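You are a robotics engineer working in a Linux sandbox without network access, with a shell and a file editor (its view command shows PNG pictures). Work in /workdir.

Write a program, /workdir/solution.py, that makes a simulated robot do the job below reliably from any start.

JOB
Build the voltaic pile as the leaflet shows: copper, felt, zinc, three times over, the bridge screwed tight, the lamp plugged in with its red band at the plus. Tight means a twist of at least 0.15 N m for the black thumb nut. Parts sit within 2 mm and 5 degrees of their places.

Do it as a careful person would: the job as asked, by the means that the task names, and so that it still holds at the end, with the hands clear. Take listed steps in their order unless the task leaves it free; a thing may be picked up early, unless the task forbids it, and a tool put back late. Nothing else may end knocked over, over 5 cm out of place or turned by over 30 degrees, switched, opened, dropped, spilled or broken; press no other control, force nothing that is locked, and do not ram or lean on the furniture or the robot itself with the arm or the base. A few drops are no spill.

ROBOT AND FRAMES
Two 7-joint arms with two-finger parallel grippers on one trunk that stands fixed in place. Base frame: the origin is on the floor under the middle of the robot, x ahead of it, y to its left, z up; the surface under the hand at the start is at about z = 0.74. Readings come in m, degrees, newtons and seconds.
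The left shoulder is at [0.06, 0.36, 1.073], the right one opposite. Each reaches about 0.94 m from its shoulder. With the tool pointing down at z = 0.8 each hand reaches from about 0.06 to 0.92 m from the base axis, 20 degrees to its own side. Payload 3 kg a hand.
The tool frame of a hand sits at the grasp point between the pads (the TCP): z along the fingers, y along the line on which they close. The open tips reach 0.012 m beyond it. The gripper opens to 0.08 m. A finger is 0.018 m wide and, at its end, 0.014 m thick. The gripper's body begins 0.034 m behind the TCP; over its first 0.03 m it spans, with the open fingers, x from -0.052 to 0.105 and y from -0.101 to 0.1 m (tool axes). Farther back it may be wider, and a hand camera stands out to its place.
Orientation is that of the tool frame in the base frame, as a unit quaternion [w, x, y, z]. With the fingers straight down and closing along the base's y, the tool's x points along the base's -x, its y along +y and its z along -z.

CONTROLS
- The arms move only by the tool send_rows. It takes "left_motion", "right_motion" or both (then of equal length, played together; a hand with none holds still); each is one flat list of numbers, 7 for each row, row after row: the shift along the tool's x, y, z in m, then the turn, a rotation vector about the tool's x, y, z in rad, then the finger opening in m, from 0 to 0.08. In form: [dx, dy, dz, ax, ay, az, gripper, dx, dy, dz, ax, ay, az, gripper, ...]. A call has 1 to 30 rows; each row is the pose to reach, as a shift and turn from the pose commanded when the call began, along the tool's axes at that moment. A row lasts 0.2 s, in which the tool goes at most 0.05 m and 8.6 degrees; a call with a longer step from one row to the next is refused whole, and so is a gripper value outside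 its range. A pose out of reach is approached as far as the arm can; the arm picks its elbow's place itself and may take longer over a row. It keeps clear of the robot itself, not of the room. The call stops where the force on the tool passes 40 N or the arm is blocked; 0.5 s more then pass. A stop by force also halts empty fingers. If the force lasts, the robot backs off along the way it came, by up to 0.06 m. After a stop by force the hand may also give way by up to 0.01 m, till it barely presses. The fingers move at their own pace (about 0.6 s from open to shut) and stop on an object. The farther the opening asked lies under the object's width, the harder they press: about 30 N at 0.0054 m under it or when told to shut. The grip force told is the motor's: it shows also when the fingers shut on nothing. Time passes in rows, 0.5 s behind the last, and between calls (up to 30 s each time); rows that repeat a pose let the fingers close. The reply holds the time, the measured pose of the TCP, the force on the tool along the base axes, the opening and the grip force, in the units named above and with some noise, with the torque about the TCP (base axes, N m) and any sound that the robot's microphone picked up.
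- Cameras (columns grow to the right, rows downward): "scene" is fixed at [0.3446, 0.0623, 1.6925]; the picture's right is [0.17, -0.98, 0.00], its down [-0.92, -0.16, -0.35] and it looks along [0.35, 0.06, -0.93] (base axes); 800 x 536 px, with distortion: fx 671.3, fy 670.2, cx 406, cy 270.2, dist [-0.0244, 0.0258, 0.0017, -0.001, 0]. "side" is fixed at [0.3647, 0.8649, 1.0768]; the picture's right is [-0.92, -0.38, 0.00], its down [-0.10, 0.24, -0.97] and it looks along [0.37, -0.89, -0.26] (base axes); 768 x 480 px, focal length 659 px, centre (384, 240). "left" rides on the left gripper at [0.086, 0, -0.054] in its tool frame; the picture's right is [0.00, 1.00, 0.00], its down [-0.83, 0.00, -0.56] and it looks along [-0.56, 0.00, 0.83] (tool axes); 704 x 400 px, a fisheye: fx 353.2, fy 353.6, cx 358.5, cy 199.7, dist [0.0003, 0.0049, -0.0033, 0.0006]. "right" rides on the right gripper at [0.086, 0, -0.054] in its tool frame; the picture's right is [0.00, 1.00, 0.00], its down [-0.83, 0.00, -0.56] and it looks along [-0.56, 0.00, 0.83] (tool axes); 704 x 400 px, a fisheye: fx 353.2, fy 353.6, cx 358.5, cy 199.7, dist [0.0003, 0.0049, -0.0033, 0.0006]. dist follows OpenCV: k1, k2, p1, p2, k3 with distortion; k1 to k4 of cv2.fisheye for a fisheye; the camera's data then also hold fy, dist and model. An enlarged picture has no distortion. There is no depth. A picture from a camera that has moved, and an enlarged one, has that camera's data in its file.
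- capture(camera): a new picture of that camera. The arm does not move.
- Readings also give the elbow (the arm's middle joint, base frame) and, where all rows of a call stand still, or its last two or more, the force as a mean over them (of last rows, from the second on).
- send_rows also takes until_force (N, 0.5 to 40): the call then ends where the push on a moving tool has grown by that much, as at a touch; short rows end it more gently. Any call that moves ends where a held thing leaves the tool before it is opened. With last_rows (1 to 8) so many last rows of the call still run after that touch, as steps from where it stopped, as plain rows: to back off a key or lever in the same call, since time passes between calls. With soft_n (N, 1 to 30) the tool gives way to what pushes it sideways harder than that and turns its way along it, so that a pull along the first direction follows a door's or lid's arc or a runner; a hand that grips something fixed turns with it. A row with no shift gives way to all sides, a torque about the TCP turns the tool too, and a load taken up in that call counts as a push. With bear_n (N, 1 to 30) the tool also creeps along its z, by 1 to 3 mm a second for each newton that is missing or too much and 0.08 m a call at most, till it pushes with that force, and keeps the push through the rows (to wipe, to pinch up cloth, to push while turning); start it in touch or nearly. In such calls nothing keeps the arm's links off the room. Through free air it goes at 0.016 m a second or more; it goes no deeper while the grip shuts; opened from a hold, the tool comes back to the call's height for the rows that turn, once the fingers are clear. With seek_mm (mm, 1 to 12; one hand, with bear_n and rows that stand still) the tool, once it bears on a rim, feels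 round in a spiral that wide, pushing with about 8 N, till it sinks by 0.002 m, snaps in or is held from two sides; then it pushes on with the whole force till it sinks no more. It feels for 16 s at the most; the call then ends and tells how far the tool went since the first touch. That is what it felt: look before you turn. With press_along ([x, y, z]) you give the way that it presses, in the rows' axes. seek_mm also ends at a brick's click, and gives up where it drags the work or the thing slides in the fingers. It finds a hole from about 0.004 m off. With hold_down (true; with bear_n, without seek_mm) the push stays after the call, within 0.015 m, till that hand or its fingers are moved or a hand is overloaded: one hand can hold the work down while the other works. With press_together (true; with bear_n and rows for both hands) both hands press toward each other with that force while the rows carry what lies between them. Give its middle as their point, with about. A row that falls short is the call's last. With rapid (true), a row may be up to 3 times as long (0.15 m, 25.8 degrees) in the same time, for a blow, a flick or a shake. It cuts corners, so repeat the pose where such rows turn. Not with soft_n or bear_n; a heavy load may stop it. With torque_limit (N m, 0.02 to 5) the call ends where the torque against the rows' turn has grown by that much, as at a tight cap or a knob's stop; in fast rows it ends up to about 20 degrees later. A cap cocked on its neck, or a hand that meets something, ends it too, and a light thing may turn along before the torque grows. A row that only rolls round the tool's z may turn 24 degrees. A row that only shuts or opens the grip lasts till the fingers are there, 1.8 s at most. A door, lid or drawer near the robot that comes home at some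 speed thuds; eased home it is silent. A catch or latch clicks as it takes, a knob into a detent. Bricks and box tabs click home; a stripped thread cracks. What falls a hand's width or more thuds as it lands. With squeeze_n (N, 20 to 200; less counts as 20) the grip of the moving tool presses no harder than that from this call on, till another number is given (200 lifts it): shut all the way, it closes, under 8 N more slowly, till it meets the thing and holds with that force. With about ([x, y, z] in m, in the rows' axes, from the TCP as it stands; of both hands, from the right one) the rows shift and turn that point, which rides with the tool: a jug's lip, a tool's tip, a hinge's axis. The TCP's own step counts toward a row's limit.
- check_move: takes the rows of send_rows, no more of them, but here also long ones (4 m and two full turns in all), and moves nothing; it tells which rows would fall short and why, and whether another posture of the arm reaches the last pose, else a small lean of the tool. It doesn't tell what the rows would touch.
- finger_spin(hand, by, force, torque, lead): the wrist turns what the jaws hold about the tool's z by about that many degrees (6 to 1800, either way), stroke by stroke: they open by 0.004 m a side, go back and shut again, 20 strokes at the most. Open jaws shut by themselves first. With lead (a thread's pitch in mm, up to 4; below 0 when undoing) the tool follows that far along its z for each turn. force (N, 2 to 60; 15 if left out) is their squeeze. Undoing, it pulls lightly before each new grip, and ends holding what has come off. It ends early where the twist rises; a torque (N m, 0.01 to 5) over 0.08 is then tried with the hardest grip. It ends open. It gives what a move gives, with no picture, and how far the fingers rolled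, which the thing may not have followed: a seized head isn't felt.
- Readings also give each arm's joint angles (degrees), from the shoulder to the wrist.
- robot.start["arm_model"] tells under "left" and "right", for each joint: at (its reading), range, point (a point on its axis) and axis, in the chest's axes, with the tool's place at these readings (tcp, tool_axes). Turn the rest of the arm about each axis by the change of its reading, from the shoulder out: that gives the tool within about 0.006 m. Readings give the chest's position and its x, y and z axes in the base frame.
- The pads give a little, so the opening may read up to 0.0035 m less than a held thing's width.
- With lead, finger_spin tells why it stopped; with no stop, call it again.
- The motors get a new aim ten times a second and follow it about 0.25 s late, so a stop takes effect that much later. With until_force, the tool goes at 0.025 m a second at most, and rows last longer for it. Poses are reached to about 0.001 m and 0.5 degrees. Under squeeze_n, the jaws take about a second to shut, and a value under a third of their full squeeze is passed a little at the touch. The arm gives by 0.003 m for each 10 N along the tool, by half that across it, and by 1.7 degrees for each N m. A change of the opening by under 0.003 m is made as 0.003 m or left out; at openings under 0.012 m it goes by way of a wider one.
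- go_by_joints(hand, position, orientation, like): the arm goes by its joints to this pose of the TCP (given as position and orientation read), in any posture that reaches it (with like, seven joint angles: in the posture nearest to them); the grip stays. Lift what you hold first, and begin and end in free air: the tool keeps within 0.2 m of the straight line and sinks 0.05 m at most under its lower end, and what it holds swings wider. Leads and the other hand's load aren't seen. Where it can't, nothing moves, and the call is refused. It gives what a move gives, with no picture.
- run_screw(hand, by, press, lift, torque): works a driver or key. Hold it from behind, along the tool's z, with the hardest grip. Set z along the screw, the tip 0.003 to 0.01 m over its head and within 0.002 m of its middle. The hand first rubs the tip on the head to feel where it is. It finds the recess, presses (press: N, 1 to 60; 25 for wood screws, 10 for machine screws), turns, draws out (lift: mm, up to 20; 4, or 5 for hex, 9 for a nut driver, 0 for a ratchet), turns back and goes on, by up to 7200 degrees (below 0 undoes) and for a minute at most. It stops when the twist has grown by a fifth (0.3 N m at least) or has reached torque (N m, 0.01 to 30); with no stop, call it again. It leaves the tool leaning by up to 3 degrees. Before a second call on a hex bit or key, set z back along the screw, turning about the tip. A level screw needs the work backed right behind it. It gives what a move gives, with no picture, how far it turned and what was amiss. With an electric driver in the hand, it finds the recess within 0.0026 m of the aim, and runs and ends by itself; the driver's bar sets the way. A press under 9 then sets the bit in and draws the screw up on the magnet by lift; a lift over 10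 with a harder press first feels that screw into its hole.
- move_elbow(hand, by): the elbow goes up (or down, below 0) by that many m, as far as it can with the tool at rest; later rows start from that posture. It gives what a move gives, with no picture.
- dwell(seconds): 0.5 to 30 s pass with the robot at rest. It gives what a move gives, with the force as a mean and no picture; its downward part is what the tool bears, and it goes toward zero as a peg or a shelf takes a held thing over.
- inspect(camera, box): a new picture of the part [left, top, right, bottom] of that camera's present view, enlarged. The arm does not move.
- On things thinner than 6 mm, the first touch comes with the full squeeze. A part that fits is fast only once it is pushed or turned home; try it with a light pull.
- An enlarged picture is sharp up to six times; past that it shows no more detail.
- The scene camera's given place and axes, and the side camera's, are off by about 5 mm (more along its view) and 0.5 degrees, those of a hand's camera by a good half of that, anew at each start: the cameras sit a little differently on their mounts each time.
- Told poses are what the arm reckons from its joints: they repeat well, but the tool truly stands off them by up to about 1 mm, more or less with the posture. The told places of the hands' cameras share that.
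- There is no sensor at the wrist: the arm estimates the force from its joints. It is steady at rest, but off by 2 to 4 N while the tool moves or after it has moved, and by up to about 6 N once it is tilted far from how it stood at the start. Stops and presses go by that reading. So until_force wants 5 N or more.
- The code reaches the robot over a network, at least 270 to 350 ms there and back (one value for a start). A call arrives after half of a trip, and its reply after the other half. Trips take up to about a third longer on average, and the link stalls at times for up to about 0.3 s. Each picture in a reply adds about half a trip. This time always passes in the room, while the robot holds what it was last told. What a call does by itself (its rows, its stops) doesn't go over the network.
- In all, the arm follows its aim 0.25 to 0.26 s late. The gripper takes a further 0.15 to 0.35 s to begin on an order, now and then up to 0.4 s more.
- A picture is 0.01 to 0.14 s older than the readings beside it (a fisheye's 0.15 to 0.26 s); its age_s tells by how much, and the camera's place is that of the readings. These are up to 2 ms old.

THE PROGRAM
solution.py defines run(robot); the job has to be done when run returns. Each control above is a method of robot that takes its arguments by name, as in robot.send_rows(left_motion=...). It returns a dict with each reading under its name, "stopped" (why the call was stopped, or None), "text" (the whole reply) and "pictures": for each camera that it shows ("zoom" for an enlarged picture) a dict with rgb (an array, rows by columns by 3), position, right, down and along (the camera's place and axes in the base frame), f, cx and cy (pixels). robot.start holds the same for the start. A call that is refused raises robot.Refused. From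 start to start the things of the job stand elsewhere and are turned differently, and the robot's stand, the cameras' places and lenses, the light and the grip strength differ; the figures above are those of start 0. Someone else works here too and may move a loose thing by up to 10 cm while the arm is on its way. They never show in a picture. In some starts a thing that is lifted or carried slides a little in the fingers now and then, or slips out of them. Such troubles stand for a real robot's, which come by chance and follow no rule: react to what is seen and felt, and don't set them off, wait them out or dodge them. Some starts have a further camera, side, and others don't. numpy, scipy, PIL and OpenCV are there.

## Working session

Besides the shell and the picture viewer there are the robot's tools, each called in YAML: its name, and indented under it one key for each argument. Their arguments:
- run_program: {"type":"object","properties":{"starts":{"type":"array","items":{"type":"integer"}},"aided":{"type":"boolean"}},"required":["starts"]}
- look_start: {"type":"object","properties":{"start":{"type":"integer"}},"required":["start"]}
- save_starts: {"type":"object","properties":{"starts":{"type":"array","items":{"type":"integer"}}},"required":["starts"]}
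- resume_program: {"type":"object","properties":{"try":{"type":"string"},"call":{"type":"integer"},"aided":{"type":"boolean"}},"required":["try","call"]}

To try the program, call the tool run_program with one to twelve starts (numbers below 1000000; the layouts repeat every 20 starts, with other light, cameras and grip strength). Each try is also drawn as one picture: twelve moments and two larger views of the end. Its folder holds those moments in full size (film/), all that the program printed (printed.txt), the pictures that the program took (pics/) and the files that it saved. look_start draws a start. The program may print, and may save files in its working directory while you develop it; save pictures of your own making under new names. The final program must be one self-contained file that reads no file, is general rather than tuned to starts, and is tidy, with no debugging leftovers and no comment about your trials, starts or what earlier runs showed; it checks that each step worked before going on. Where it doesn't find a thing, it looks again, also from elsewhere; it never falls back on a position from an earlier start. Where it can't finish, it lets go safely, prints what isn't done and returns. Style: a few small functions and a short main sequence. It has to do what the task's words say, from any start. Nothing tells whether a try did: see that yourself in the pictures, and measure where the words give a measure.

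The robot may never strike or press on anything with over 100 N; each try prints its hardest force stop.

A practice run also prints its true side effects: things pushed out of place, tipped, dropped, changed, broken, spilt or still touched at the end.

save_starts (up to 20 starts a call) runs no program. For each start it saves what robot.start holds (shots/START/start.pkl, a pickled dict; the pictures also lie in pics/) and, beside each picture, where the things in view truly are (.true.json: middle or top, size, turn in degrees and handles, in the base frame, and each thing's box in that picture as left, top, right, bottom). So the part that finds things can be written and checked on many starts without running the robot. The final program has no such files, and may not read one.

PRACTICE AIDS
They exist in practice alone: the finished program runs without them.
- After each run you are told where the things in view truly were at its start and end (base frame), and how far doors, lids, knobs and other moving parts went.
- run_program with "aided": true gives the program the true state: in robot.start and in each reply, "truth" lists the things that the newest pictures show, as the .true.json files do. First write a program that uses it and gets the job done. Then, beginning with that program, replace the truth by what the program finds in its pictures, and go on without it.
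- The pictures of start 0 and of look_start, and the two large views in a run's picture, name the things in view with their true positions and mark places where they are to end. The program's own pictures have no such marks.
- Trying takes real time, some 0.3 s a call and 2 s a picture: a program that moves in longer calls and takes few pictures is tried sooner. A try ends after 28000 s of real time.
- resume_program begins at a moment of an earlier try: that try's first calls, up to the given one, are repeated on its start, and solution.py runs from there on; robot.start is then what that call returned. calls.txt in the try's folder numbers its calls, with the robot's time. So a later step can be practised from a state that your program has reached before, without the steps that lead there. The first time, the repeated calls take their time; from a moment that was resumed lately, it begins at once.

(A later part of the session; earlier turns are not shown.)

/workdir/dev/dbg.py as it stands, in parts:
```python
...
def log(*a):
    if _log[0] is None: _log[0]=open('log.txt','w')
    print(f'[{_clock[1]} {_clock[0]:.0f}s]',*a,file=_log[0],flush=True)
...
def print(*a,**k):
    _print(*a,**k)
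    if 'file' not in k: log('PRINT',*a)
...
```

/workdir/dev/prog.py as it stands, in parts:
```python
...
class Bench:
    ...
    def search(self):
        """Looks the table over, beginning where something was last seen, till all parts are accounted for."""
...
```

```bash
cd /workdir; ls runs | tail -20; cat dev/summ.py dev/ev5.py dev/show.py dev/ev8.py; for d in runs/037_*; do echo == $d; grep -E "DROP|TRUTH|PRINT|====" $d/log.txt | cut -c1-260; done
```

```text
032_start5
032_start6
033_start5
034_start10
034_start11
034_start13
034_start14
034_start15
034_start8
035_start10
035_start13
035_start16
035_start17
036_start17
037_start0
037_start1
037_start17
037_start18
037_start19
037_start2
import sys,glob,re,numpy as np
for d in sorted(glob.glob(f'/workdir/runs/{sys.argv[1]}*'),key=lambda s:(s.split('/')[-1][:3],int(s.split('start')[1]))):
    L=open(d+'/log.txt').read().split('\n'); print('##',d.split('/')[-1],L[-2][:40],'minE',min(int(m) for l in L for m in re.findall(r' E(-?\d+)$',l)))
    step='';spins=[]
    for l in L:
        if '====' in l: step=l.split('step')[1]
        show=False
        if 'PRINT' in l and 'built' not in l: show=True
        if 'STOP' in l and ' seat ' not in l: show=True
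        if 'stopped in' in l and not any(w in l for w in('screw_on','thread<plug_in','lay_down')): show=True
        if 'seek_mm' in l or 'draw_nearer' in l: show=True
        if 'press<plug_in' in l and 'snap' not in l: show=True
        m=re.search(r'fit (\w+) (\w+) .* q([\d.]+) p([\d.]+) d \[(.*)\]',l)
        if m and m[1] not in('scan',):
            dd=np.array(m[5].split(),float)
            if float(m[3])<.55 or np.linalg.norm(dd[:3])>(5 if m[1] in('pick_up','check_holder') else 3) or abs(dd[3:]).max()>5: show=True
        if "'by': 1800" in l: spins.append(re.search(r'(\d+)\.0 E',l)[1]+('T' if 'twist' in l else 'H' if 'too hard' in l else ''))
        if 'is_seated<' in l and spins and spins[-1]!='|': spins.append('|')
        if show: print('  ',step[:9].strip(),re.sub(r'\s+',' ',l.replace('the commanded pose is now the measured one','').replace('the force on the tool changed by as much as was asked','FORCE'))[:int(sys.argv[2]) if len(sys.argv)>2 else 150])
    print('   spins',' '.join(spins))
# offline detection on the pictures of whole runs (survey and pick views)
import sys,time,collections,os,re
from tools import *
import prog as P
from prog import np
np.set_printoptions(suppress=True,precision=2,linewidth=200)
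KN={'copper':'copper disc','felt':'felt disc','zinc':'zinc disc','bridge':'brass bridge','nut':'black thumb nut','plug':'lamp plug'}
class Fake:
    def __init__(s,ps,wood,sign): s.ps=iter(ps); s.fix=np.eye(4); s.base=np.eye(4); s.sign=sign; s.wood=wood; s.reply=None
    def watch(s,*a): pass
    def note(s,*a): pass
    def look(s,*a): return P.View(next(s.ps),s.base,s.fix,s.wood)
def load(d):
    L=open(d+'/log.txt').read()
    fs=sorted([f for f in glob.glob(d+'/pics/*.png') if not f.split('/')[-1].startswith('000')],key=lambda f:int(f.split('/')[-1].split('_')[0]))
    cs=[int(l.split()[0]) for l in open(d+'/calls.txt') if l.split()[-1] in('capture','inspect')]
    if len(fs)!=len(cs): print('COUNT',d,len(fs),len(cs))
    ps=dict(zip(cs,fs))
    def get(n):
        p=json.load(open(ps[n][:-4]+'.json')); p['rgb']=cv2.imread(ps[n])[...,::-1]; return p
    f=d+'/cal2.pkl'
    if os.path.exists(f): c=pickle.load(open(f,'rb'))
    else:
        c={}
        for (n,xyz,yaw),side in zip(re.findall(r'\[(\d+) \d+s\]\s+fit find_stand stand \[(.*?)\] y(\S+)',L),('left','right')):
            wood=P.View(get(min(k for k in ps if side in ps[k].split('/')[-1]))).wood
            a=Fake([get(k) for k in sorted(ps) if k>int(n)][:5] if 0 else [get(k) for k in [k for k in sorted(ps) if k>int(n)][:5]],wood,1)
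            P.calibrate(a,P.pose(np.array(xyz.split(),float)/1e3)@P.turn('z',float(yaw))); c[side]=(a.base,a.fix,wood)
        pickle.dump(c,open(f,'wb'))
    mv=[(int(n),'left' if s=='L' else 'right') for n,s in re.findall(r'\[(\d+) \d+s\] ([LR]) ',L)]
    def view(n): return P.View(get(n),*c[[s for k,s in mv if k<n][-1]])
    return L,ps,view
if __name__=='__main__':
  kinds=sys.argv[2:] or KN; good=collections.defaultdict(list);bad=collections.defaultdict(list);tm=collections.Counter()
  for d in sorted(sum([glob.glob(f'../runs/{r}*') for r in sys.argv[1].split(',')],[])):
    i=int(d.split('start')[1]); TT=truth(i); L,ps,view=load(d); done=set()
    for n,who,k,xyz in re.findall(r'\[(\d+) \d+s\]\s+fit (scan|pick_up) (\w+) \[(.*?)\]',L):
        n=int(n); c0=np.array(xyz.split(),float)/1e3
        if k not in kinds or n>400: continue
        tr=[t for t in TT if t['name']==KN[k]]; t=min(tr,key=lambda t:np.hypot(*(t['centre']-c0)[:2])); near=np.hypot(*(t['centre']-c0)[:2])<.04
        if who=='pick_up' and not near: continue
        v=view(n); t0=time.time(); D=P.detect(v,P.MODELS[k],c0,40,[P.pose(c0)] if k in('copper','felt','zinc','nut') else []); tm[k]+=time.time()-t0
        if not D:
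            if near: print('MISS',i,n,who,k)
            continue
        T,q=D[0]; e=(P.MODELS[k].centre(T)-t['centre'])*1e3
        if near and np.linalg.norm(e[:2])<5 and abs(e[2])<2.5: good[k,who].append(q)
        elif near: print('OFF',i,n,who,k,'q%.2f'%q,e,'tilt%.0f'%P.angle(abs(T[2,:3]).max()*P.X+np.sqrt(1-min(1,abs(T[2,:3]).max()**2))*P.Y,P.X))
        else: bad[k,who].append(round(q,2))
  for k in sorted(good): print(k,len(good[k]),np.percentile(good[k],[0,5,20,50,100]),'t',round(tm[k[0]],1),'bad',np.array(sorted(bad[k])[::-1][:5]))
import sys,glob,cv2
from tools import sheet
ims=[]
for a in sys.argv[3:]:
    run,pats=a.split(':')
    for pat in pats.split(','):
        for x in sorted(glob.glob(f'/workdir/runs/{run}/o{pat}*.jpg') or glob.glob(f'/workdir/runs/{run}/{pat}')):
            i=cv2.imread(x)[...,::-1].copy(); cv2.putText(i,run[4:]+' '+x.split('/')[-1][:-4],(5,22),0,.7,(255,255,0),2); ims.append(i)
sheet(ims,int(sys.argv[1]),w=int(sys.argv[2]))
from ev5 import *
from tools import overlay
ims=[]
for run,n,k,c in [('037_start18',208,'zinc',(.663,.255,.748)),('037_start18',134,'copper',(.604,.212,.7565)),('037_start1',96,'copper',(.618,-.04,.748)),('037_start19',371,'zinc',(.563,-.007,.74)),('037_start19',132,'felt',(.604,.146,.76)),('037_start0',318,'zinc',(.63,-.007,.74))]:
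    L,ps,view=load('../runs/'+run); v=view(n); M=P.MODELS[k]; T0=P.pose(c); ray=M.centre(T0)-v.pose[:3,3]; print(run,n,k,'dist',np.linalg.norm(ray),'f',v.focal,v.size)
    for dz in (-12,-8,-4,0,4,8,12):
        T,s=P.fit(v,M,P.shift(*ray/ray[2]*dz)@T0,P.FLAT,(3,2,1.4,1,.6)); print('  ',dz,'%.2f'%s,(T[:3,3]*1e3).round(1),end=';')
        if dz==0: ims.append(overlay(v,[(M,T)]))
    print()
sheet(ims,3,w=600)
== runs/037_start0
[72 147s] ==== step 1 copper
[82 173s] DROP copper [791.5 341.6 855.3] y-44.7 t179.8
[85 178s] TRUTH [([0.806, 0.38, 0.757], 20), ([0.672, 0.312, 0.759], 0), ([0.735, -0.072, 0.759], 0)]
[86 180s] PRINT Step 1: the part slipped out of the fingers.
[106 221s] ==== step 2 felt
[116 246s] DROP felt [691.2  76.3 871. ] y-62.9 t179.7
[119 251s] TRUTH [([0.644, 0.092, 0.763], 180), ([0.807, -0.072, 0.76], 0), ([0.816, 0.319, 0.76], 0)]
[120 254s] PRINT Step 2: the part slipped out of the fingers.
[152 322s] ==== step 3 zinc
[162 345s] DROP zinc [681.1  27.1 863. ] y-70.2 t179.9
[165 349s] TRUTH [([0.709, -0.04, 0.75], 180), ([0.744, 0.316, 0.759], 0), ([0.74, 0.392, 0.759], 0)]
[166 352s] PRINT Step 3: the part slipped out of the fingers.
[198 421s] ==== step 4 copper
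[209 449s] DROP copper [699.1  51.  865.8] y84.7 t179.9
[212 454s] TRUTH [([0.806, 0.38, 0.757], 20), ([0.692, 0.076, 0.767], 0), ([0.748, -0.046, 0.755], 166)]
[213 456s] PRINT Step 4: the part slipped out of the fingers.
[242 513s] ==== step 5 felt
[252 536s] DROP felt [724.8  32.7 865.2] y65.8 t169.8
[255 540s] TRUTH [([0.644, 0.092, 0.763], 180), ([0.738, 0.017, 0.743], 0), ([0.692, 0.076, 0.772], 0)]
[256 543s] PRINT Step 5: the part slipped out of the fingers.
[287 604s] ==== step 6 zinc
[301 636s] DROP zinc [690.4  76.7 868.9] y-62.9 t179.7
[304 640s] TRUTH [([0.71, -0.04, 0.75], 180), ([0.692, 0.076, 0.777], 0), ([0.63, -0.007, 0.742], 180)]
[305 643s] PRINT Step 6: the part slipped out of the fingers.
[321 675s] PRINT Step 6: no hand can take the zinc where it lies.
[325 681s] PRINT Step 6: no hand can take the zinc where it lies.
[328 690s] PRINT Step 6: no hand can take the zinc where it lies.
[331 700s] PRINT Step 6: no hand can take the zinc where it lies.
[334 707s] PRINT Step 6: no hand can take the zinc where it lies.
[337 717s] PRINT Step 6: no hand can take the zinc where it lies.
[340 727s] PRINT Step 6: no hand can take the zinc where it lies.
[343 735s] PRINT Step 6: no hand can take the zinc where it lies.
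[346 743s] PRINT Step 6: no hand can take the zinc where it lies.
[346 743s] PRINT Giving up: the zinc wouldn't go on.
[347 754s] PRINT Not done: zinc, copper, felt, zinc, bridge, nut, nut, plug.
== runs/037_start1
[80 158s] ==== step 1 copper
[89 179s] DROP copper [611.4 -27.6 854.9] y74.5 t180.0
[92 183s] TRUTH [([0.695, 0.385, 0.759], 0), ([0.55, 0.312, 0.759], 0), ([0.618, -0.04, 0.75], 0)]
[93 186s] PRINT Step 1: the part slipped out of the fingers.
[115 230s] ==== step 2 felt
[125 254s] DROP felt [535.4 190.3 867.9] y-71.0 t179.7
[128 258s] TRUTH [([0.551, 0.388, 0.76], 0), ([0.706, -0.074, 0.76], 0), ([0.566, 0.21, 0.763], 0)]
[129 261s] PRINT Step 2: the part slipped out of the fingers.
[158 316s] ==== step 3 zinc
[169 345s] DROP zinc [514.3 172.5 869.3] y90.5 t180.0
[172 349s] TRUTH [([0.504, 0.295, 0.748], 16), ([0.622, 0.31, 0.759], 0), ([0.623, 0.386, 0.759], 0)]
[173 351s] PRINT Step 3: the part slipped out of the fingers.
[205 419s] ==== step 4 copper
[217 446s] DROP copper [513.8 173.1 869.3] y-74.3 t179.7
[220 451s] TRUTH [([0.548, 0.262, 0.747], 167), ([0.514, 0.172, 0.767], 0), ([0.618, -0.04, 0.75], 0)]
[221 453s] PRINT Step 4: the part slipped out of the fingers.
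[255 520s] ==== step 5 felt
[267 550s] DROP felt [512.3 170.2 868.9] y90.6 t179.8
[270 554s] TRUTH [([0.514, 0.172, 0.772], 0), ([0.537, 0.134, 0.763], 0), ([0.631, 0.217, 0.743], 180)]
[271 557s] PRINT Step 5: the part slipped out of the fingers.
[303 621s] ==== step 6 zinc
[313 644s] DROP zinc [513.9 172.8 868.1] y-74.5 t179.7
[316 649s] TRUTH [([0.504, 0.295, 0.748], 16), ([0.537, 0.252, 0.742], 0), ([0.514, 0.172, 0.777], 0)]
[317 651s] PRINT Step 6: the part slipped out of the fingers.
[347 718s] ==== step 7 copper
[347 718s] PRINT Step 7: no hand can take the copper where it lies.
[352 727s] PRINT Step 7: no hand can take the copper where it lies.
[355 731s] PRINT Step 7: no hand can take the copper where it lies.
[358 735s] PRINT Step 7: no hand can take the copper where it lies.
[361 739s] PRINT Step 7: no hand can take the copper where it lies.
[364 742s] PRINT Step 7: no hand can take the copper where it lies.
[367 746s] PRINT Step 7: no hand can take the copper where it lies.
[370 750s] PRINT Step 7: no hand can take the copper where it lies.
[373 754s] PRINT Step 7: no hand can take the copper where it lies.
[376 757s] PRINT Step 7: no hand can take the copper where it lies.
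[376 757s] PRINT Giving up: the copper wouldn't go on.
[377 763s] PRINT Not done: copper, felt, zinc, bridge, nut, nut, plug.
== runs/037_start17
[75 150s] ==== step 1 copper
[85 176s] DROP copper [612.   75.  868.3] y-79.1 t179.7
[88 181s] TRUTH [([0.63, 0.114, 0.762], 0), ([0.571, 0.265, 0.759], 0), ([0.648, -0.127, 0.759], 0)]
[89 183s] PRINT Step 1: the part slipped out of the fingers.
[127 268s] ==== step 2 felt
[138 296s] DROP felt [586.1 261.  857.8] y-57.2 t179.9
[141 300s] TRUTH [([0.585, 0.285, 0.762], 33), ([0.719, -0.128, 0.76], 0), ([0.715, 0.259, 0.76], 0)]
[142 302s] PRINT Step 2: the part slipped out of the fingers.
[247 542s] ==== step 3 zinc
[257 566s] DROP zinc [620.5 135.1 864.7] y-73.0 t179.9
[260 571s] TRUTH [([0.576, -0.125, 0.759], 0), ([0.643, 0.262, 0.759], 0), ([0.633, 0.166, 0.742], 0)]
[261 574s] PRINT Step 3: the part slipped out of the fingers.
[294 635s] ==== step 4 copper
[294 635s] PRINT Step 4: no hand can take the copper where it lies.
[298 642s] PRINT Step 4: no hand can take the copper where it lies.
[302 649s] PRINT Step 4: no hand can take the copper where it lies.
[305 656s] PRINT Step 4: no hand can take the copper where it lies.
[309 664s] PRINT Step 4: no hand can take the copper where it lies.
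[313 672s] PRINT Step 4: no hand can take the copper where it lies.
[317 680s] PRINT Step 4: no hand can take the copper where it lies.
[320 689s] PRINT Step 4: no hand can take the copper where it lies.
[324 696s] PRINT Step 4: no hand can take the copper where it lies.
[328 704s] PRINT Step 4: no hand can take the copper where it lies.
[328 704s] PRINT Giving up: the copper wouldn't go on.
[329 715s] PRINT Not done: copper, felt, zinc, copper, felt, zinc, bridge, nut, nut, plug.
== runs/037_start18
[104 225s] ==== step 1 copper
[113 247s] PRINT Step 1: the part slipped out of the fingers.
[127 280s] DROP copper [666.2 136.3 860.3] y-68.6 t179.8
[130 285s] TRUTH [([0.679, 0.162, 0.747], 13), ([0.604, 0.212, 0.759], 0), ([0.684, -0.174, 0.759], 0)]
[131 288s] PRINT Step 1: the part slipped out of the fingers.
[154 338s] ==== step 2 felt
[165 366s] DROP felt [649.6 -74.7 862.9] y73.5 t180.0
[168 371s] TRUTH [([0.602, 0.287, 0.76], 0), ([0.668, -0.094, 0.743], 0), ([0.748, 0.216, 0.76], 0)]
[169 373s] PRINT Step 2: the part slipped out of the fingers.
[191 427s] ==== step 3 zinc
[201 450s] DROP zinc [657.7 233.1 855. ] y-58.6 t179.9
[204 455s] TRUTH [([0.612, -0.179, 0.759], 0), ([0.676, 0.213, 0.759], 0), ([0.663, 0.255, 0.75], 0)]
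[205 458s] PRINT Step 3: the part slipped out of the fingers.
[227 504s] ==== step 4 copper
[239 530s] DROP copper [629.1 -86.2 861.2] y74.3 t179.6
[242 535s] TRUTH [([0.679, 0.162, 0.747], 13), ([0.587, -0.018, 0.767], 0), ([0.619, -0.149, 0.753], 20)]
[243 538s] PRINT Step 4: the part slipped out of the fingers.
[280 620s] ==== step 5 felt
[290 643s] DROP felt [595.7 175.5 858.3] y-59.6 t179.9
[293 648s] TRUTH [([0.596, 0.187, 0.756], 20), ([0.668, -0.094, 0.743], 0), ([0.587, -0.018, 0.772], 0)]
[294 650s] PRINT Step 5: the part slipped out of the fingers.
[316 703s] ==== step 6 zinc
[328 732s] DROP zinc [626.8  84.2 860.9] y-70.0 t179.7
[331 737s] TRUTH [([0.587, -0.018, 0.777], 0), ([0.641, 0.118, 0.742], 0), ([0.663, 0.255, 0.75], 0)]
[332 740s] PRINT Step 6: the part slipped out of the fingers.
[353 794s] ==== step 7 copper
[353 794s] PRINT Step 7: no hand can take the copper where it lies.
[356 798s] PRINT Step 7: no hand can take the copper where it lies.
[359 806s] PRINT Step 7: no hand can take the copper where it lies.
[362 812s] PRINT Step 7: no hand can take the copper where it lies.
[366 818s] PRINT Step 7: no hand can take the copper where it lies.
[369 825s] PRINT Step 7: no hand can take the copper where it lies.
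[373 832s] PRINT Step 7: no hand can take the copper where it lies.
[376 839s] PRINT Step 7: no hand can take the copper where it lies.
[390 878s] DROP copper [587.8 -16.9 873.8] y-83.9 t160.1
[393 883s] TRUTH [([0.588, -0.018, 0.781], 0), ([0.587, -0.017, 0.767], 0), ([0.635, 0.077, 0.742], 180)]
[394 885s] PRINT Step 7: the part slipped out of the fingers.
[430 965s] ==== step 8 felt
[440 993s] DROP felt [584.7 -16.7 869.4] y80.5 t170.5
[443 998s] TRUTH [([0.579, -0.03, 0.818], 90), ([0.587, -0.018, 0.786], 0), ([0.587, -0.018, 0.772], 0)]
[444 1000s] PRINT Step 8: the part slipped out of the fingers.
[446 1002s] ==== step 9 zinc
[446 1002s] PRINT Step 9: no hand can take the zinc where it lies.
[451 1011s] PRINT Step 9: no hand can take the zinc where it lies.
[454 1015s] PRINT Step 9: no hand can take the zinc where it lies.
[458 1018s] PRINT Step 9: no hand can take the zinc where it lies.
[461 1023s] PRINT Step 9: no hand can take the zinc where it lies.
[464 1026s] PRINT Step 9: no hand can take the zinc where it lies.
[467 1030s] PRINT Step 9: no hand can take the zinc where it lies.
[470 1033s] PRINT Step 9: no hand can take the zinc where it lies.
[473 1037s] PRINT Step 9: no hand can take the zinc where it lies.
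[476 1040s] PRINT Step 9: no hand can take the zinc where it lies.
[476 1040s] PRINT Giving up: the zinc wouldn't go on.
[477 1045s] PRINT Not done: zinc, bridge, nut, nut, plug.
== runs/037_start19
[72 157s] ==== step 1 copper
[82 182s] DROP copper [569.9 217.9 859.3] y-59.7 t180.0
[85 187s] TRUTH [([0.715, 0.36, 0.759], 0), ([0.565, 0.241, 0.742], 0), ([0.616, -0.124, 0.759], 0)]
[86 190s] PRINT Step 1: the part slipped out of the fingers.
[106 239s] ==== step 2 felt
[116 264s] DROP felt [593.3 131.2 867.7] y-67.2 t179.7
[119 268s] TRUTH [([0.572, 0.379, 0.76], 0), ([0.688, -0.118, 0.76], 0), ([0.604, 0.146, 0.763], 0)]
[120 271s] PRINT Step 2: the part slipped out of the fingers.
[150 331s] ==== step 3 zinc
[160 356s] DROP zinc [623.5 291.8 857.2] y-49.8 t179.7
[163 360s] TRUTH [([0.544, -0.129, 0.759], 0), ([0.634, 0.294, 0.759], 0), ([0.628, 0.305, 0.763], 0)]
[164 363s] PRINT Step 3: the part slipped out of the fingers.
[258 623s] PRINT Step 3: the zinc caught on the way in.
[267 640s] ==== step 4 copper
[277 664s] DROP copper [591.6  21.1 863.2] y-78.4 t179.7
[280 669s] TRUTH [([0.578, 0.108, 0.767], 0), ([0.565, 0.241, 0.742], 0), ([0.595, 0.004, 0.742], 0)]
[281 671s] PRINT Step 4: the part slipped out of the fingers.
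[299 712s] PRINT Step 4: the part slipped out of the fingers.
[332 785s] ==== step 5 felt
[342 811s] DROP felt [577.8 105.9 868.8] y80.2 t179.8
[345 815s] TRUTH [([0.578, 0.108, 0.772], 0), ([0.579, 0.107, 0.786], 0), ([0.604, 0.145, 0.763], 0)]
[346 818s] PRINT Step 5: the part slipped out of the fingers.
[348 820s] ==== step 6 zinc
[363 857s] DROP zinc [565.9  17.6 862.1] y-78.7 t179.6
[366 862s] TRUTH [([0.563, -0.007, 0.742], 0), ([0.583, 0.063, 0.762], 0), ([0.579, 0.108, 0.777], 0)]
[367 864s] PRINT Step 6: the part slipped out of the fingers.
[390 920s] PRINT Step 6: the part slipped out of the fingers.
[395 925s] ==== step 7 copper
[404 947s] DROP copper [566.8 189.1 860.5] y-86.5 t179.9
[407 952s] TRUTH [([0.57, 0.108, 0.767], 0), ([0.566, 0.194, 0.742], 0), ([0.57, 0.108, 0.781], 180)]
[408 955s] PRINT Step 7: the part slipped out of the fingers.
[430 1005s] ==== step 8 felt
[430 1005s] PRINT Step 8: no hand can take the felt where it lies.
[434 1010s] PRINT Step 8: no hand can take the felt where it lies.
[437 1018s] PRINT Step 8: no hand can take the felt where it lies.
[440 1024s] PRINT Step 8: no hand can take the felt where it lies.
[443 1031s] PRINT Step 8: no hand can take the felt where it lies.
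[446 1038s] PRINT Step 8: no hand can take the felt where it lies.
[449 1046s] PRINT Step 8: no hand can take the felt where it lies.
[452 1052s] PRINT Step 8: no hand can take the felt where it lies.
[455 1059s] PRINT Step 8: no hand can take the felt where it lies.
[458 1066s] PRINT Step 8: no hand can take the felt where it lies.
[458 1066s] PRINT Giving up: the felt wouldn't go on.
[459 1076s] PRINT Not done: felt, zinc, bridge, nut, nut, plug.
== runs/037_start2
[66 136s] ==== step 1 copper
[76 161s] DROP copper [685.1  48.3 867.8] y-75.6 t179.8
[79 166s] TRUTH [([0.767, 0.249, 0.759], 0), ([0.697, 0.017, 0.765], 173), ([0.685, -0.222, 0.759], 0)]
[80 168s] PRINT Step 1: the part slipped out of the fingers.
[101 216s] PRINT Step 1: the part slipped out of the fingers.
[128 272s] ==== step 2 felt
[138 299s] DROP felt [ 727.6 -113.3  858.4] y63.8 t179.7
[141 304s] TRUTH [([0.623, 0.256, 0.76], 0), ([0.731, -0.124, 0.743], 0), ([0.764, 0.173, 0.76], 0)]
[142 306s] PRINT Step 2: the part slipped out of the fingers.
[170 365s] ==== step 3 zinc
[179 388s] DROP zinc [684.1  47.2 868.7] y-75.5 t179.7
[182 393s] TRUTH [([0.613, -0.222, 0.759], 0), ([0.566, 0.029, 0.742], 180), ([0.695, 0.252, 0.759], 0)]
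[183 395s] PRINT Step 3: the part slipped out of the fingers.
[213 462s] ==== step 4 copper
[225 489s] DROP copper [685.2  -4.1 864.2] y69.6 t179.7
[228 493s] TRUTH [([0.684, 0.048, 0.77], 9), ([0.697, 0.017, 0.765], 173), ([0.834, 0.021, 0.742], 180)]
[229 496s] PRINT Step 4: the part slipped out of the fingers.
[278 608s] ==== step 5 felt
[290 637s] DROP felt [700.5  74.3 865.7] y-68.7 t179.8
[293 642s] TRUTH [([0.684, 0.048, 0.775], 9), ([0.731, -0.124, 0.743], 0), ([0.714, 0.095, 0.759], 49)]
[294 644s] PRINT Step 5: the part slipped out of the fingers.
[369 801s] ==== step 6 zinc
[380 826s] DROP zinc [684.4  46.8 868.1] y-75.0 t179.9
[383 831s] TRUTH [([0.684, 0.048, 0.779], 9), ([0.566, 0.029, 0.742], 180), ([0.684, 0.048, 0.794], 9)]
[384 834s] PRINT Step 6: the part slipped out of the fingers.
[389 838s] ==== step 7 copper
[389 838s] PRINT Step 7: no hand can take the copper where it lies.
[395 848s] PRINT Step 7: no hand can take the copper where it lies.
[400 860s] PRINT Step 7: no hand can take the copper where it lies.
[404 873s] PRINT Step 7: no hand can take the copper where it lies.
[407 884s] PRINT Step 7: no hand can take the copper where it lies.
[412 895s] PRINT Step 7: no hand can take the copper where it lies.
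[417 907s] PRINT Step 7: no hand can take the copper where it lies.
[421 918s] PRINT Step 7: no hand can take the copper where it lies.
[425 929s] PRINT Step 7: no hand can take the copper where it lies.
[429 939s] PRINT Step 7: no hand can take the copper where it lies.
[429 939s] PRINT Giving up: the copper wouldn't go on.
[430 952s] PRINT Not done: copper, felt, zinc, bridge, nut, nut, plug.
```

```bash
cd /workdir/dev; rm -rf /tmp/dev_backup_2020; mkdir /tmp/dev_backup_2020; cp p?_*.py dbg.py drop.py /tmp/dev_backup_2020/
python3 - <<'E'
import glob,re,collections,numpy as np
R=collections.defaultdict(list)
for f in glob.glob('../runs/03[2-7]*/log.txt')+glob.glob('../runs/029*/log.txt'):
    for l in open(f):
        m=re.search(r'fit is_seated (\w+) .* q([\d.]+) p([\d.]+) d \[(.*)\]',l)
        if m: R[m[1]].append([float(m[2]),float(m[3]),*map(float,m[4].split())][:5]+[f.split('/')[2],l[:12]])
for k,v in R.items():
    a=np.array([x[:5] for x in v]); good=(np.minimum(a[:,0],a[:,1])>.38)
    print(k,len(a),good.sum(),'q',np.sort(a[good,0])[:6],'p',np.sort(a[good,1])[:6],'dz',np.percentile(a[good,4],[0,3,50,97,100]).round(1),'xy',np.sort(np.hypot(a[good,2],a[good,3]))[-3:].round(1))
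    print('   rejected',[(x[0],x[1],x[4]) for x,g in zip(v,good) if not g][:12])
E
grep -h "left the tool" ../runs/0[23]*/log.txt | cut -c1-230 | head -20
```

```text
copper 87 63 q [0.47 0.51 0.51 0.52 0.53 0.54] p [0.67 0.84 0.84 0.86 0.86 0.88] dz [-2.3 -2.1 -1.2  2.1  3. ] xy [2.4 2.7 2.7]
   rejected [(0.13, 0.09, -0.9), (0.17, 0.08, -4.4), (0.19, 0.14, 1.4), (0.74, 0.0, -1.5), (0.62, 0.0, -3.7), (0.5, 0.0, -2.5), (0.59, 0.0, -5.6), (0.65, 0.0, -6.2), (0.7, 0.0, -5.5), (0.53, 0.0, -5.7), (0.65, 0.0, -6.5), (0.74, 0.0, -5.8)]
felt 85 63 q [0.45 0.48 0.51 0.52 0.55 0.59] p [0.88 0.88 0.89 0.89 0.89 0.89] dz [-0.7 -0.6  0.   4.3  4.9] xy [2.  2.1 2.1]
   rejected [(0.56, 0.0, -2.1), (0.65, 0.0, -3.3), (0.57, 0.0, -5.7), (0.62, 0.0, -7.8), (0.56, 0.0, -8.7), (0.73, 0.0, -8.2), (0.56, 0.0, -8.5), (0.56, 0.0, -8.9), (0.69, 0.0, -8.5), (0.35, 0.0, 0.5), (0.73, 0.0, -8.2), (0.73, 0.0, -7.8)]
zinc 80 58 q [0.54 0.55 0.57 0.59 0.6  0.6 ] p [0.98 0.98 0.98 0.99 0.99 0.99] dz [-2.2 -2.  -0.6  1.7  3.3] xy [2.  2.1 2.5]
   rejected [(0.65, 0.09, -0.5), (0.65, 0.13, 0.3), (0.52, 0.1, -1.4), (0.26, 0.6, -5.0), (0.63, 0.09, -4.3), (0.69, 0.12, -3.5), (0.65, 0.1, -3.6), (0.66, 0.09, -3.7), (0.75, 0.1, -3.3), (0.69, 0.11, -3.6), (0.48, 0.21, -4.0), (0.68, 0.11, -3.6)]
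bridge 15 15 q [0.74 0.79 0.82 0.83 0.83 0.84] p [0.91 0.96 0.97 0.98 0.98 0.98] dz [-2.6 -2.3 -1.3  0.6  1.4] xy [1.3 1.4 1.7]
   rejected []
nut 29 29 q [0.61 0.76 0.81 0.81 0.83 0.84] p [0.75 0.75 0.76 0.76 0.77 0.81] dz [-0.7 -0.5  0.4  1.1  1.2] xy [1.6 1.8 2.7]
   rejected []
plug 14 14 q [0.42 0.73 0.74 0.75 0.75 0.75] p [0.48 0.85 0.91 0.92 0.93 0.93] dz [-0.9 -0.9 -0.6  5.3  5.4] xy [0.6 0.8 0.9]
   rejected []
[91 166s] L grip<close_on [668.8 388.6 767.3] F [-2.3, 0.2, 1.2] o 37.4 22.0  stopped in row 2 (left hand): the held thing left the tool; the commanded pose is now the measured one   E387
[103 189s] L grip<close_on [814.5 319.5 767.3] F [-1.7, -0.1, 0.8] o 37.8 22.1  stopped in row 2 (left hand): the held thing left the tool; the commanded pose is now the measured one   E357
[114 210s] L grip<close_on [668.2 389.2 767. ] F [-0.4, -2.0, 0.4] o 37.1 21.0  stopped in row 2 (left hand): the held thing left the tool; the commanded pose is now the measured one   E375
[125 230s] L grip<close_on [814.9 318.5 767.8] F [-0.5, -1.0, -0.9] o 37.1 20.4  stopped in row 2 (left hand): the held thing left the tool; the commanded pose is now the measured one   E346
[136 250s] L grip<close_on [668.4 389.8 767.9] F [-1.2, -2.9, 1.6] o 37.2 21.0  stopped in row 2 (left hand): the held thing left the tool; the commanded pose is now the measured one   E407
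[147 272s] L grip<close_on [814.3 318.4 767.2] F [-0.6, -0.6, -0.3] o 37.1 20.1  stopped in row 2 (left hand): the held thing left the tool; the commanded pose is now the measured one   E338
[158 292s] L grip<close_on [667.8 388.8 767.6] F [-2.3, -1.5, 0.3] o 37.1 20.7  stopped in row 2 (left hand): the held thing left the tool; the commanded pose is now the measured one   E360
[170 317s] R grip<close_on [806.3 -71.8 767.1] F [-0.7, -0.2, 1.2] o 38.2 23.7  stopped in row 2 (right hand): the held thing left the tool; the commanded pose is now the measured one   E-250
[166 335s] L close_on<pick_up [656.7 274.6 770.3] F [1.3, -1.1, -1.0] o 37.1 21.9  stopped in row 1 (left hand): the held thing left the tool; the commanded pose is now the measured one   E312
[273 537s] R travel<hover [ 687.4 -220.4  860.1] F [0.1, -0.8, -0.1] o 0.0 24.2  stopped in row 5 (right hand): the held thing left the tool; the commanded pose is now the measured one thud  E-318
[156 324s] R travel<hover [ 757.2 -221.5  852.6] F [0.4, 1.4, 1.1] o 29.0 0.0  stopped in row 6 (right hand): the held thing left the tool; the commanded pose is now the measured one   E-329
[231 493s] L travel<hover [734.  111.4 869.2] F [-2.0, -1.3, 0.5] o 32.4 0.1  stopped in row 8 (left hand): the held thing left the tool; the commanded pose is now the measured one   E285
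[96 199s] L close_on<pick_up [710.  348.1 787.3] F [-0.8, -1.5, -1.1] o 32.9 0.1  stopped in row 6 (left hand): the held thing left the tool; the commanded pose is now the measured one   E364
[112 244s] R _send2<travel [ 685.1 -173.3  851.5] F [1.4, -1.1, -0.4] o 0.0 23.2  stopped in row 4 (right hand): the held thing left the tool; the commanded pose is now the measured one   E-317
[298 710s] R _send2<travel [577.6 108.1 870.8] F [-2.2, 0.8, 2.0] o 32.7 0.1  stopped in row 6 (right hand): the held thing left the tool; the commanded pose is now the measured one   E-213
[100 214s] R _send2<close_on [ 685.8 -220.   787.1] F [-1.3, -0.3, -2.1] o 31.6 0.0  stopped in row 8 (right hand): the held thing left the tool; the commanded pose is now the measured one   E-330
```

```bash
cd /workdir/dev; grep -H "fit is_seated" ../runs/03[4-7]*/log.txt | python3 -c "
import sys,re,numpy as np
for l in sys.stdin:
    m=re.search(r'runs/(\w+)/log.txt:(\[.*?\]).*fit is_seated (\w+) .* q([\d.]+) p([\d.]+) d \[(.*)\]',l); d=np.array(m[6].split(),float); q,p=float(m[4]),float(m[5])
    if min(q,p)>.38 and (q<.68 or p<.8 or d[2]<-1.9 or d[2]>1.2 or abs(d[3:5]).max()>2): print(m[1],m[2],m[3],q,p,d)
"; grep -n -B3 -A8 "Step 4: the part slipped" ../runs/037_start19/log.txt | cut -c1-200 | sed -n 12,30p;  sed -n '/^\[385 /,/^\[396 /p' ../runs/037_start19/log.txt | cut -c1-220
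```

```text
034_start10 [92 192s] copper 0.71 0.9 [ 0.6 -1.4 -1.6  2.2  0.4  0. ]
034_start11 [87 192s] copper 0.51 0.9 [ 0.6 -2.  -1.3  1.7  0.6 -0. ]
034_start11 [163 348s] felt 0.55 0.89 [-0.4  2.1  1.3 -4.3 -1.6 -0. ]
034_start11 [181 386s] zinc 0.68 0.99 [ 0.2 -1.  -1.1  2.6  0.6 -0. ]
034_start13 [89 176s] copper 0.69 0.9 [ 0.3  1.8 -2.  -2.   0.3  0. ]
034_start14 [116 220s] copper 0.65 0.91 [ 0.5 -0.9 -1.4  2.   1.4  0. ]
034_start14 [134 255s] felt 0.64 0.89 [-0.4  0.5  0.4 -1.1 -0.1  0. ]
034_start14 [206 399s] zinc 0.63 1.0 [ 0.2 -1.  -1.   0.7  0.8  0. ]
034_start14 [359 1025s] nut 0.94 0.76 [-0.3 -0.4  0.3  0.1 -0.1  0. ]
034_start15 [92 178s] copper 0.61 0.89 [ 1.4 -1.4 -1.7  2.   0.9 -0. ]
034_start15 [150 303s] copper 0.64 0.84 [ 0.1  1.3 -2.  -2.3  0.1  0. ]
034_start15 [169 343s] felt 0.51 0.9 [-1.   1.9  1.7 -3.9  0.7 -0. ]
034_start15 [188 384s] zinc 0.68 0.99 [ 0.4  1.8 -2.  -1.7  0.2  0. ]
034_start15 [308 970s] nut 0.92 0.77 [-0.7 -0.5  0.7 -0.2 -0.1  0. ]
034_start8 [93 185s] copper 0.65 0.88 [ 0.5  2.3 -1.7 -2.3 -0.1 -0. ]
034_start8 [192 387s] zinc 0.68 0.99 [ 0.6  1.9 -1.7 -2.1 -0.   0. ]
034_start8 [272 557s] bridge 0.83 0.98 [-1.1  0.8 -2.6  0.   0.2 -0.3]
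035_start10 [91 191s] copper 0.65 0.9 [ 0.2 -1.8 -1.6  1.8  0.5  0. ]
035_start13 [91 180s] copper 0.62 0.89 [ 0.7 -2.3 -1.8  2.   1.  -0. ]
035_start13 [128 259s] zinc 0.54 1.0 [ 0.4  1.9 -1.7 -0.4  0.   0. ]
035_start13 [146 297s] copper 0.65 0.9 [ 0.3  1.4 -2.3 -1.8  0.4  0. ]
035_start13 [185 380s] zinc 0.57 0.99 [ 0.9 -1.4 -1.6  0.2  0.   0. ]
035_start13 [240 498s] zinc 0.64 1.0 [ 0.3 -1.2 -1.6  1.3  0.6 -0. ]
035_start16 [118 246s] copper 0.64 0.89 [ 0.4 -2.2 -1.6  2.   0.5  0. ]
035_start16 [277 587s] zinc 0.6 1.0 [ 0.2 -0.4 -1.1  1.3 -0.  -0. ]
037_start0 [106 221s] copper 0.57 0.89 [ 0.4 -1.4 -1.7  0.7  0.5  0. ]
037_start0 [242 513s] copper 0.72 0.67 [ 0.4  1.4 -0.7  0.3  0.   0. ]
037_start0 [287 604s] felt 0.6 0.91 [-0.1  0.7  0.6 -0.9  0.   0. ]
037_start1 [115 230s] copper 0.65 0.9 [ 0.8 -1.7 -1.8  2.3  0.5  0. ]
037_start1 [255 520s] copper 0.62 0.9 [ 1.1 -1.2 -1.2  2.7  0.4  0. ]
037_start17 [127 268s] copper 0.52 0.9 [ 0.7  1.9 -2.  -1.9  0.  -0. ]
037_start18 [154 338s] copper 0.47 0.89 [ 0.3 -1.1 -1.3  1.   0.3  0. ]
037_start18 [191 427s] felt 0.59 0.91 [ 0.1  0.9  1.  -1.5 -0.8 -0. ]
037_start18 [227 504s] zinc 0.71 1.0 [ 0.1  1.7 -1.6 -2.3  0.4  0. ]
037_start18 [353 794s] zinc 0.7 0.99 [ 0.7  1.6 -1.9 -2.3  0.4 -0. ]
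037_start19 [106 239s] copper 0.6 0.91 [-0.  -1.9 -1.7  1.7  0.5  0. ]
037_start19 [332 785s] copper 0.51 0.9 [ 0.3  1.  -1.5 -0.3  0.3  0. ]
037_start19 [395 925s] zinc 0.77 1.0 [ 0.4 -1.3 -2.1  0.2  0.8 -0. ]
037_start2 [124 268s] copper 0.58 0.86 [ 0.  -0.8  3.  -3.5 -1.8 -0. ]
037_start2 [128 272s] copper 0.56 0.89 [ 0.6 -0.8  2.2 -2.4 -2.1  0. ]
037_start2 [163 356s] felt 0.45 0.89 [-0.5  1.2  4.9 -4.2 -1.8  0. ]
037_start2 [167 361s] felt 0.67 0.89 [-0.2 -0.1  3.8 -4.  -1.9  0. ]
037_start2 [170 365s] felt 0.6 0.9 [ 0.1 -0.3  2.5 -4.6 -2.   0. ]
037_start2 [213 462s] zinc 0.74 0.98 [-0.2  0.7  1.5 -6.5 -3.2 -0. ]
037_start2 [278 608s] copper 0.84 0.89 [-0.   0.1  2.1 -7.8 -3.2 -0.1]
037_start2 [362 791s] felt 0.6 0.91 [-0.4  0.1  4.3 -3.1 -1.1 -0. ]
037_start2 [366 796s] felt 0.59 0.88 [-0.4  0.3  4.4 -4.  -1.9 -0. ]
037_start2 [369 801s] felt 0.52 0.91 [ 0.1 -0.4  2.4 -3.8 -1.9  0. ]
037_start2 [386 836s] zinc 0.62 1.0 [ 0.4 -0.4  3.3 -3.1 -1.7  0. ]
037_start2 [389 838s] zinc 0.6 1.0 [ 0.4 -0.6  2.3 -3.6 -2.1 -0. ]
256-[290 691s]   fit pick_up copper [595.1   2.3 739.9] y-13.9 t0.0 q0.77 p0.97 d [ 0.5  0.3 -8.1 -0.   0.  -0.3]
--
263-[296 706s] STOP copper seat [577.8 108.1 822.7] y79.9 t179.9
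264-[297 708s] R _send2<travel [594.6   3.1 852.3] F [-1.0, 0.0, 0.4] o 42.6 29.1     E-255
265-[298 710s] R _send2<travel [577.6 108.1 870.8] F [-2.2, 0.8, 2.0] o 32.7 0.1  stopped in row 6 (right hand): the held thing left the tool; the commanded pose is now the measured one   E-213
266:[299 712s] PRINT Step 4: the part slipped out of the fingers.
267-[300 714s] R _send2<is_seated [577.7 108.4 842.5] F [-1.1, -0.4, 2.4] o 0.0 21.2     E-208
268-[301 714s]   fit is_seated copper [579.2 107.8 772.9] y4.9 t1.4 q0.59 p0.00 d [ 1.3 -0.5 -5.6 -1.3  0.3 -0. ]
269-[302 717s] R _send2<travel [577.5 108.1 850.8] F [-1.6, 0.0, 2.1] o 0.0 21.0     E-209
270-[303 719s] R _send2<travel [580.5 120.7 876.8] F [-1.9, -0.3, 2.0] o 80.2 0.1     E-205
271-[304 719s]   fit check_stand stand [640.3 111.3 760. ] y5.2 t0.1 q0.75 p0.66 d [ 0.7 -2.2 -0.   0.   0.   0.2]
272-[305 719s]   fit is_seated copper [579.6 107.2 772.2] y5.2 t0.7 q0.65 p0.00 d [ 1.   1.4 -6.2 -0.6  0.3 -0. ]
273-[306 724s] R _send2<travel [591.1 107.2 877.7] F [-1.2, 0.9, 2.5] o 80.2 0.3     E-188
274-[307 724s]   fit check_stand stand [640.5 110.9 760. ] y5.1 t0.1 q0.81 p0.63 d [ 0.1 -0.5  0.  -0.  -0.  -0. ]
[385 906s]   fit check_load zinc [578.8 106.7 857. ] y-70.1 t0.5 q0.94 p0.98 d [-0.1  0.6 -1.2  0.6  0.2 -0. ]
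[385 906s]   fit check_load zinc [579.  106.2 856.6] y-70.0 t0.1 q0.94 p0.98 d [ 0.2 -0.5 -0.4  0.   0.  -0. ]
[386 906s]   fit check_stand stand [640.  113.6 760.1] y4.9 t0.1 q0.76 p0.67 d [-0.3  2.6  0.1 -0.  -0.  -0.1]
[387 910s] L _send2<approach [578.3 107.6 849.2] F [-0.4, -0.3, 0.0] o 42.6 29.1 {'until_force': 12}    E291
[388 913s] L _send2<approach [578.2 107.8 837. ] F [0.1, 0.1, 0.1] o 42.6 28.9 {'until_force': 12}    E289
[389 915s] L _send2<thread [578.8 107.8 827.7] F [0.3, 0.4, 0.3] o 24.3 0.0 {'until_force': 10} stopped in row 5 (left hand): the force on the tool passed its limit at 40 N (the readings are from after the    E288
[390 920s] L _send2<press [578.3 107.6 827.4] F [-1.1, 0.2, 0.8] o 7.2 29.2 {'bear_n': 6, 'seek_mm': 2} stopped in row 3 (left hand): it sank and bears again, or is held from two sides; the commanded pose is now th   E28
[390 920s] PRINT Step 6: the part slipped out of the fingers.
[391 922s] L _send2<is_seated [578.1 107.7 852.6] F [-0.5, 0.2, -9.3] o 7.2 29.0     E292
[392 922s]   fit is_seated zinc [579.2 106.4 783.5] y5.0 t2.9 q0.26 p0.60 d [ 0.9 -1.8 -5.   2.5  1.6  0.1]
[393 925s] L _send2<travel [585.1  97.1 886.6] F [0.1, 0.9, 0.2] o 80.2 0.0     E289
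[394 925s]   fit check_stand stand [632.3 113.9 759.9] y5.0 t0.1 q0.78 p0.67 d [-7.8  0.3 -0.1 -0.  -0.   0.1]
[395 925s]   fit is_seated zinc [570.8 107.2 786.3] y5.0 t0.7 q0.77 p1.00 d [ 0.4 -1.3 -2.1  0.2  0.8 -0. ]
[395 925s] ==== step 7 copper
[396 929s] L _send2<travel [566.2 242.6 852.1] F [1.0, 0.2, 0.9] o 52.1 0.0     E343
```

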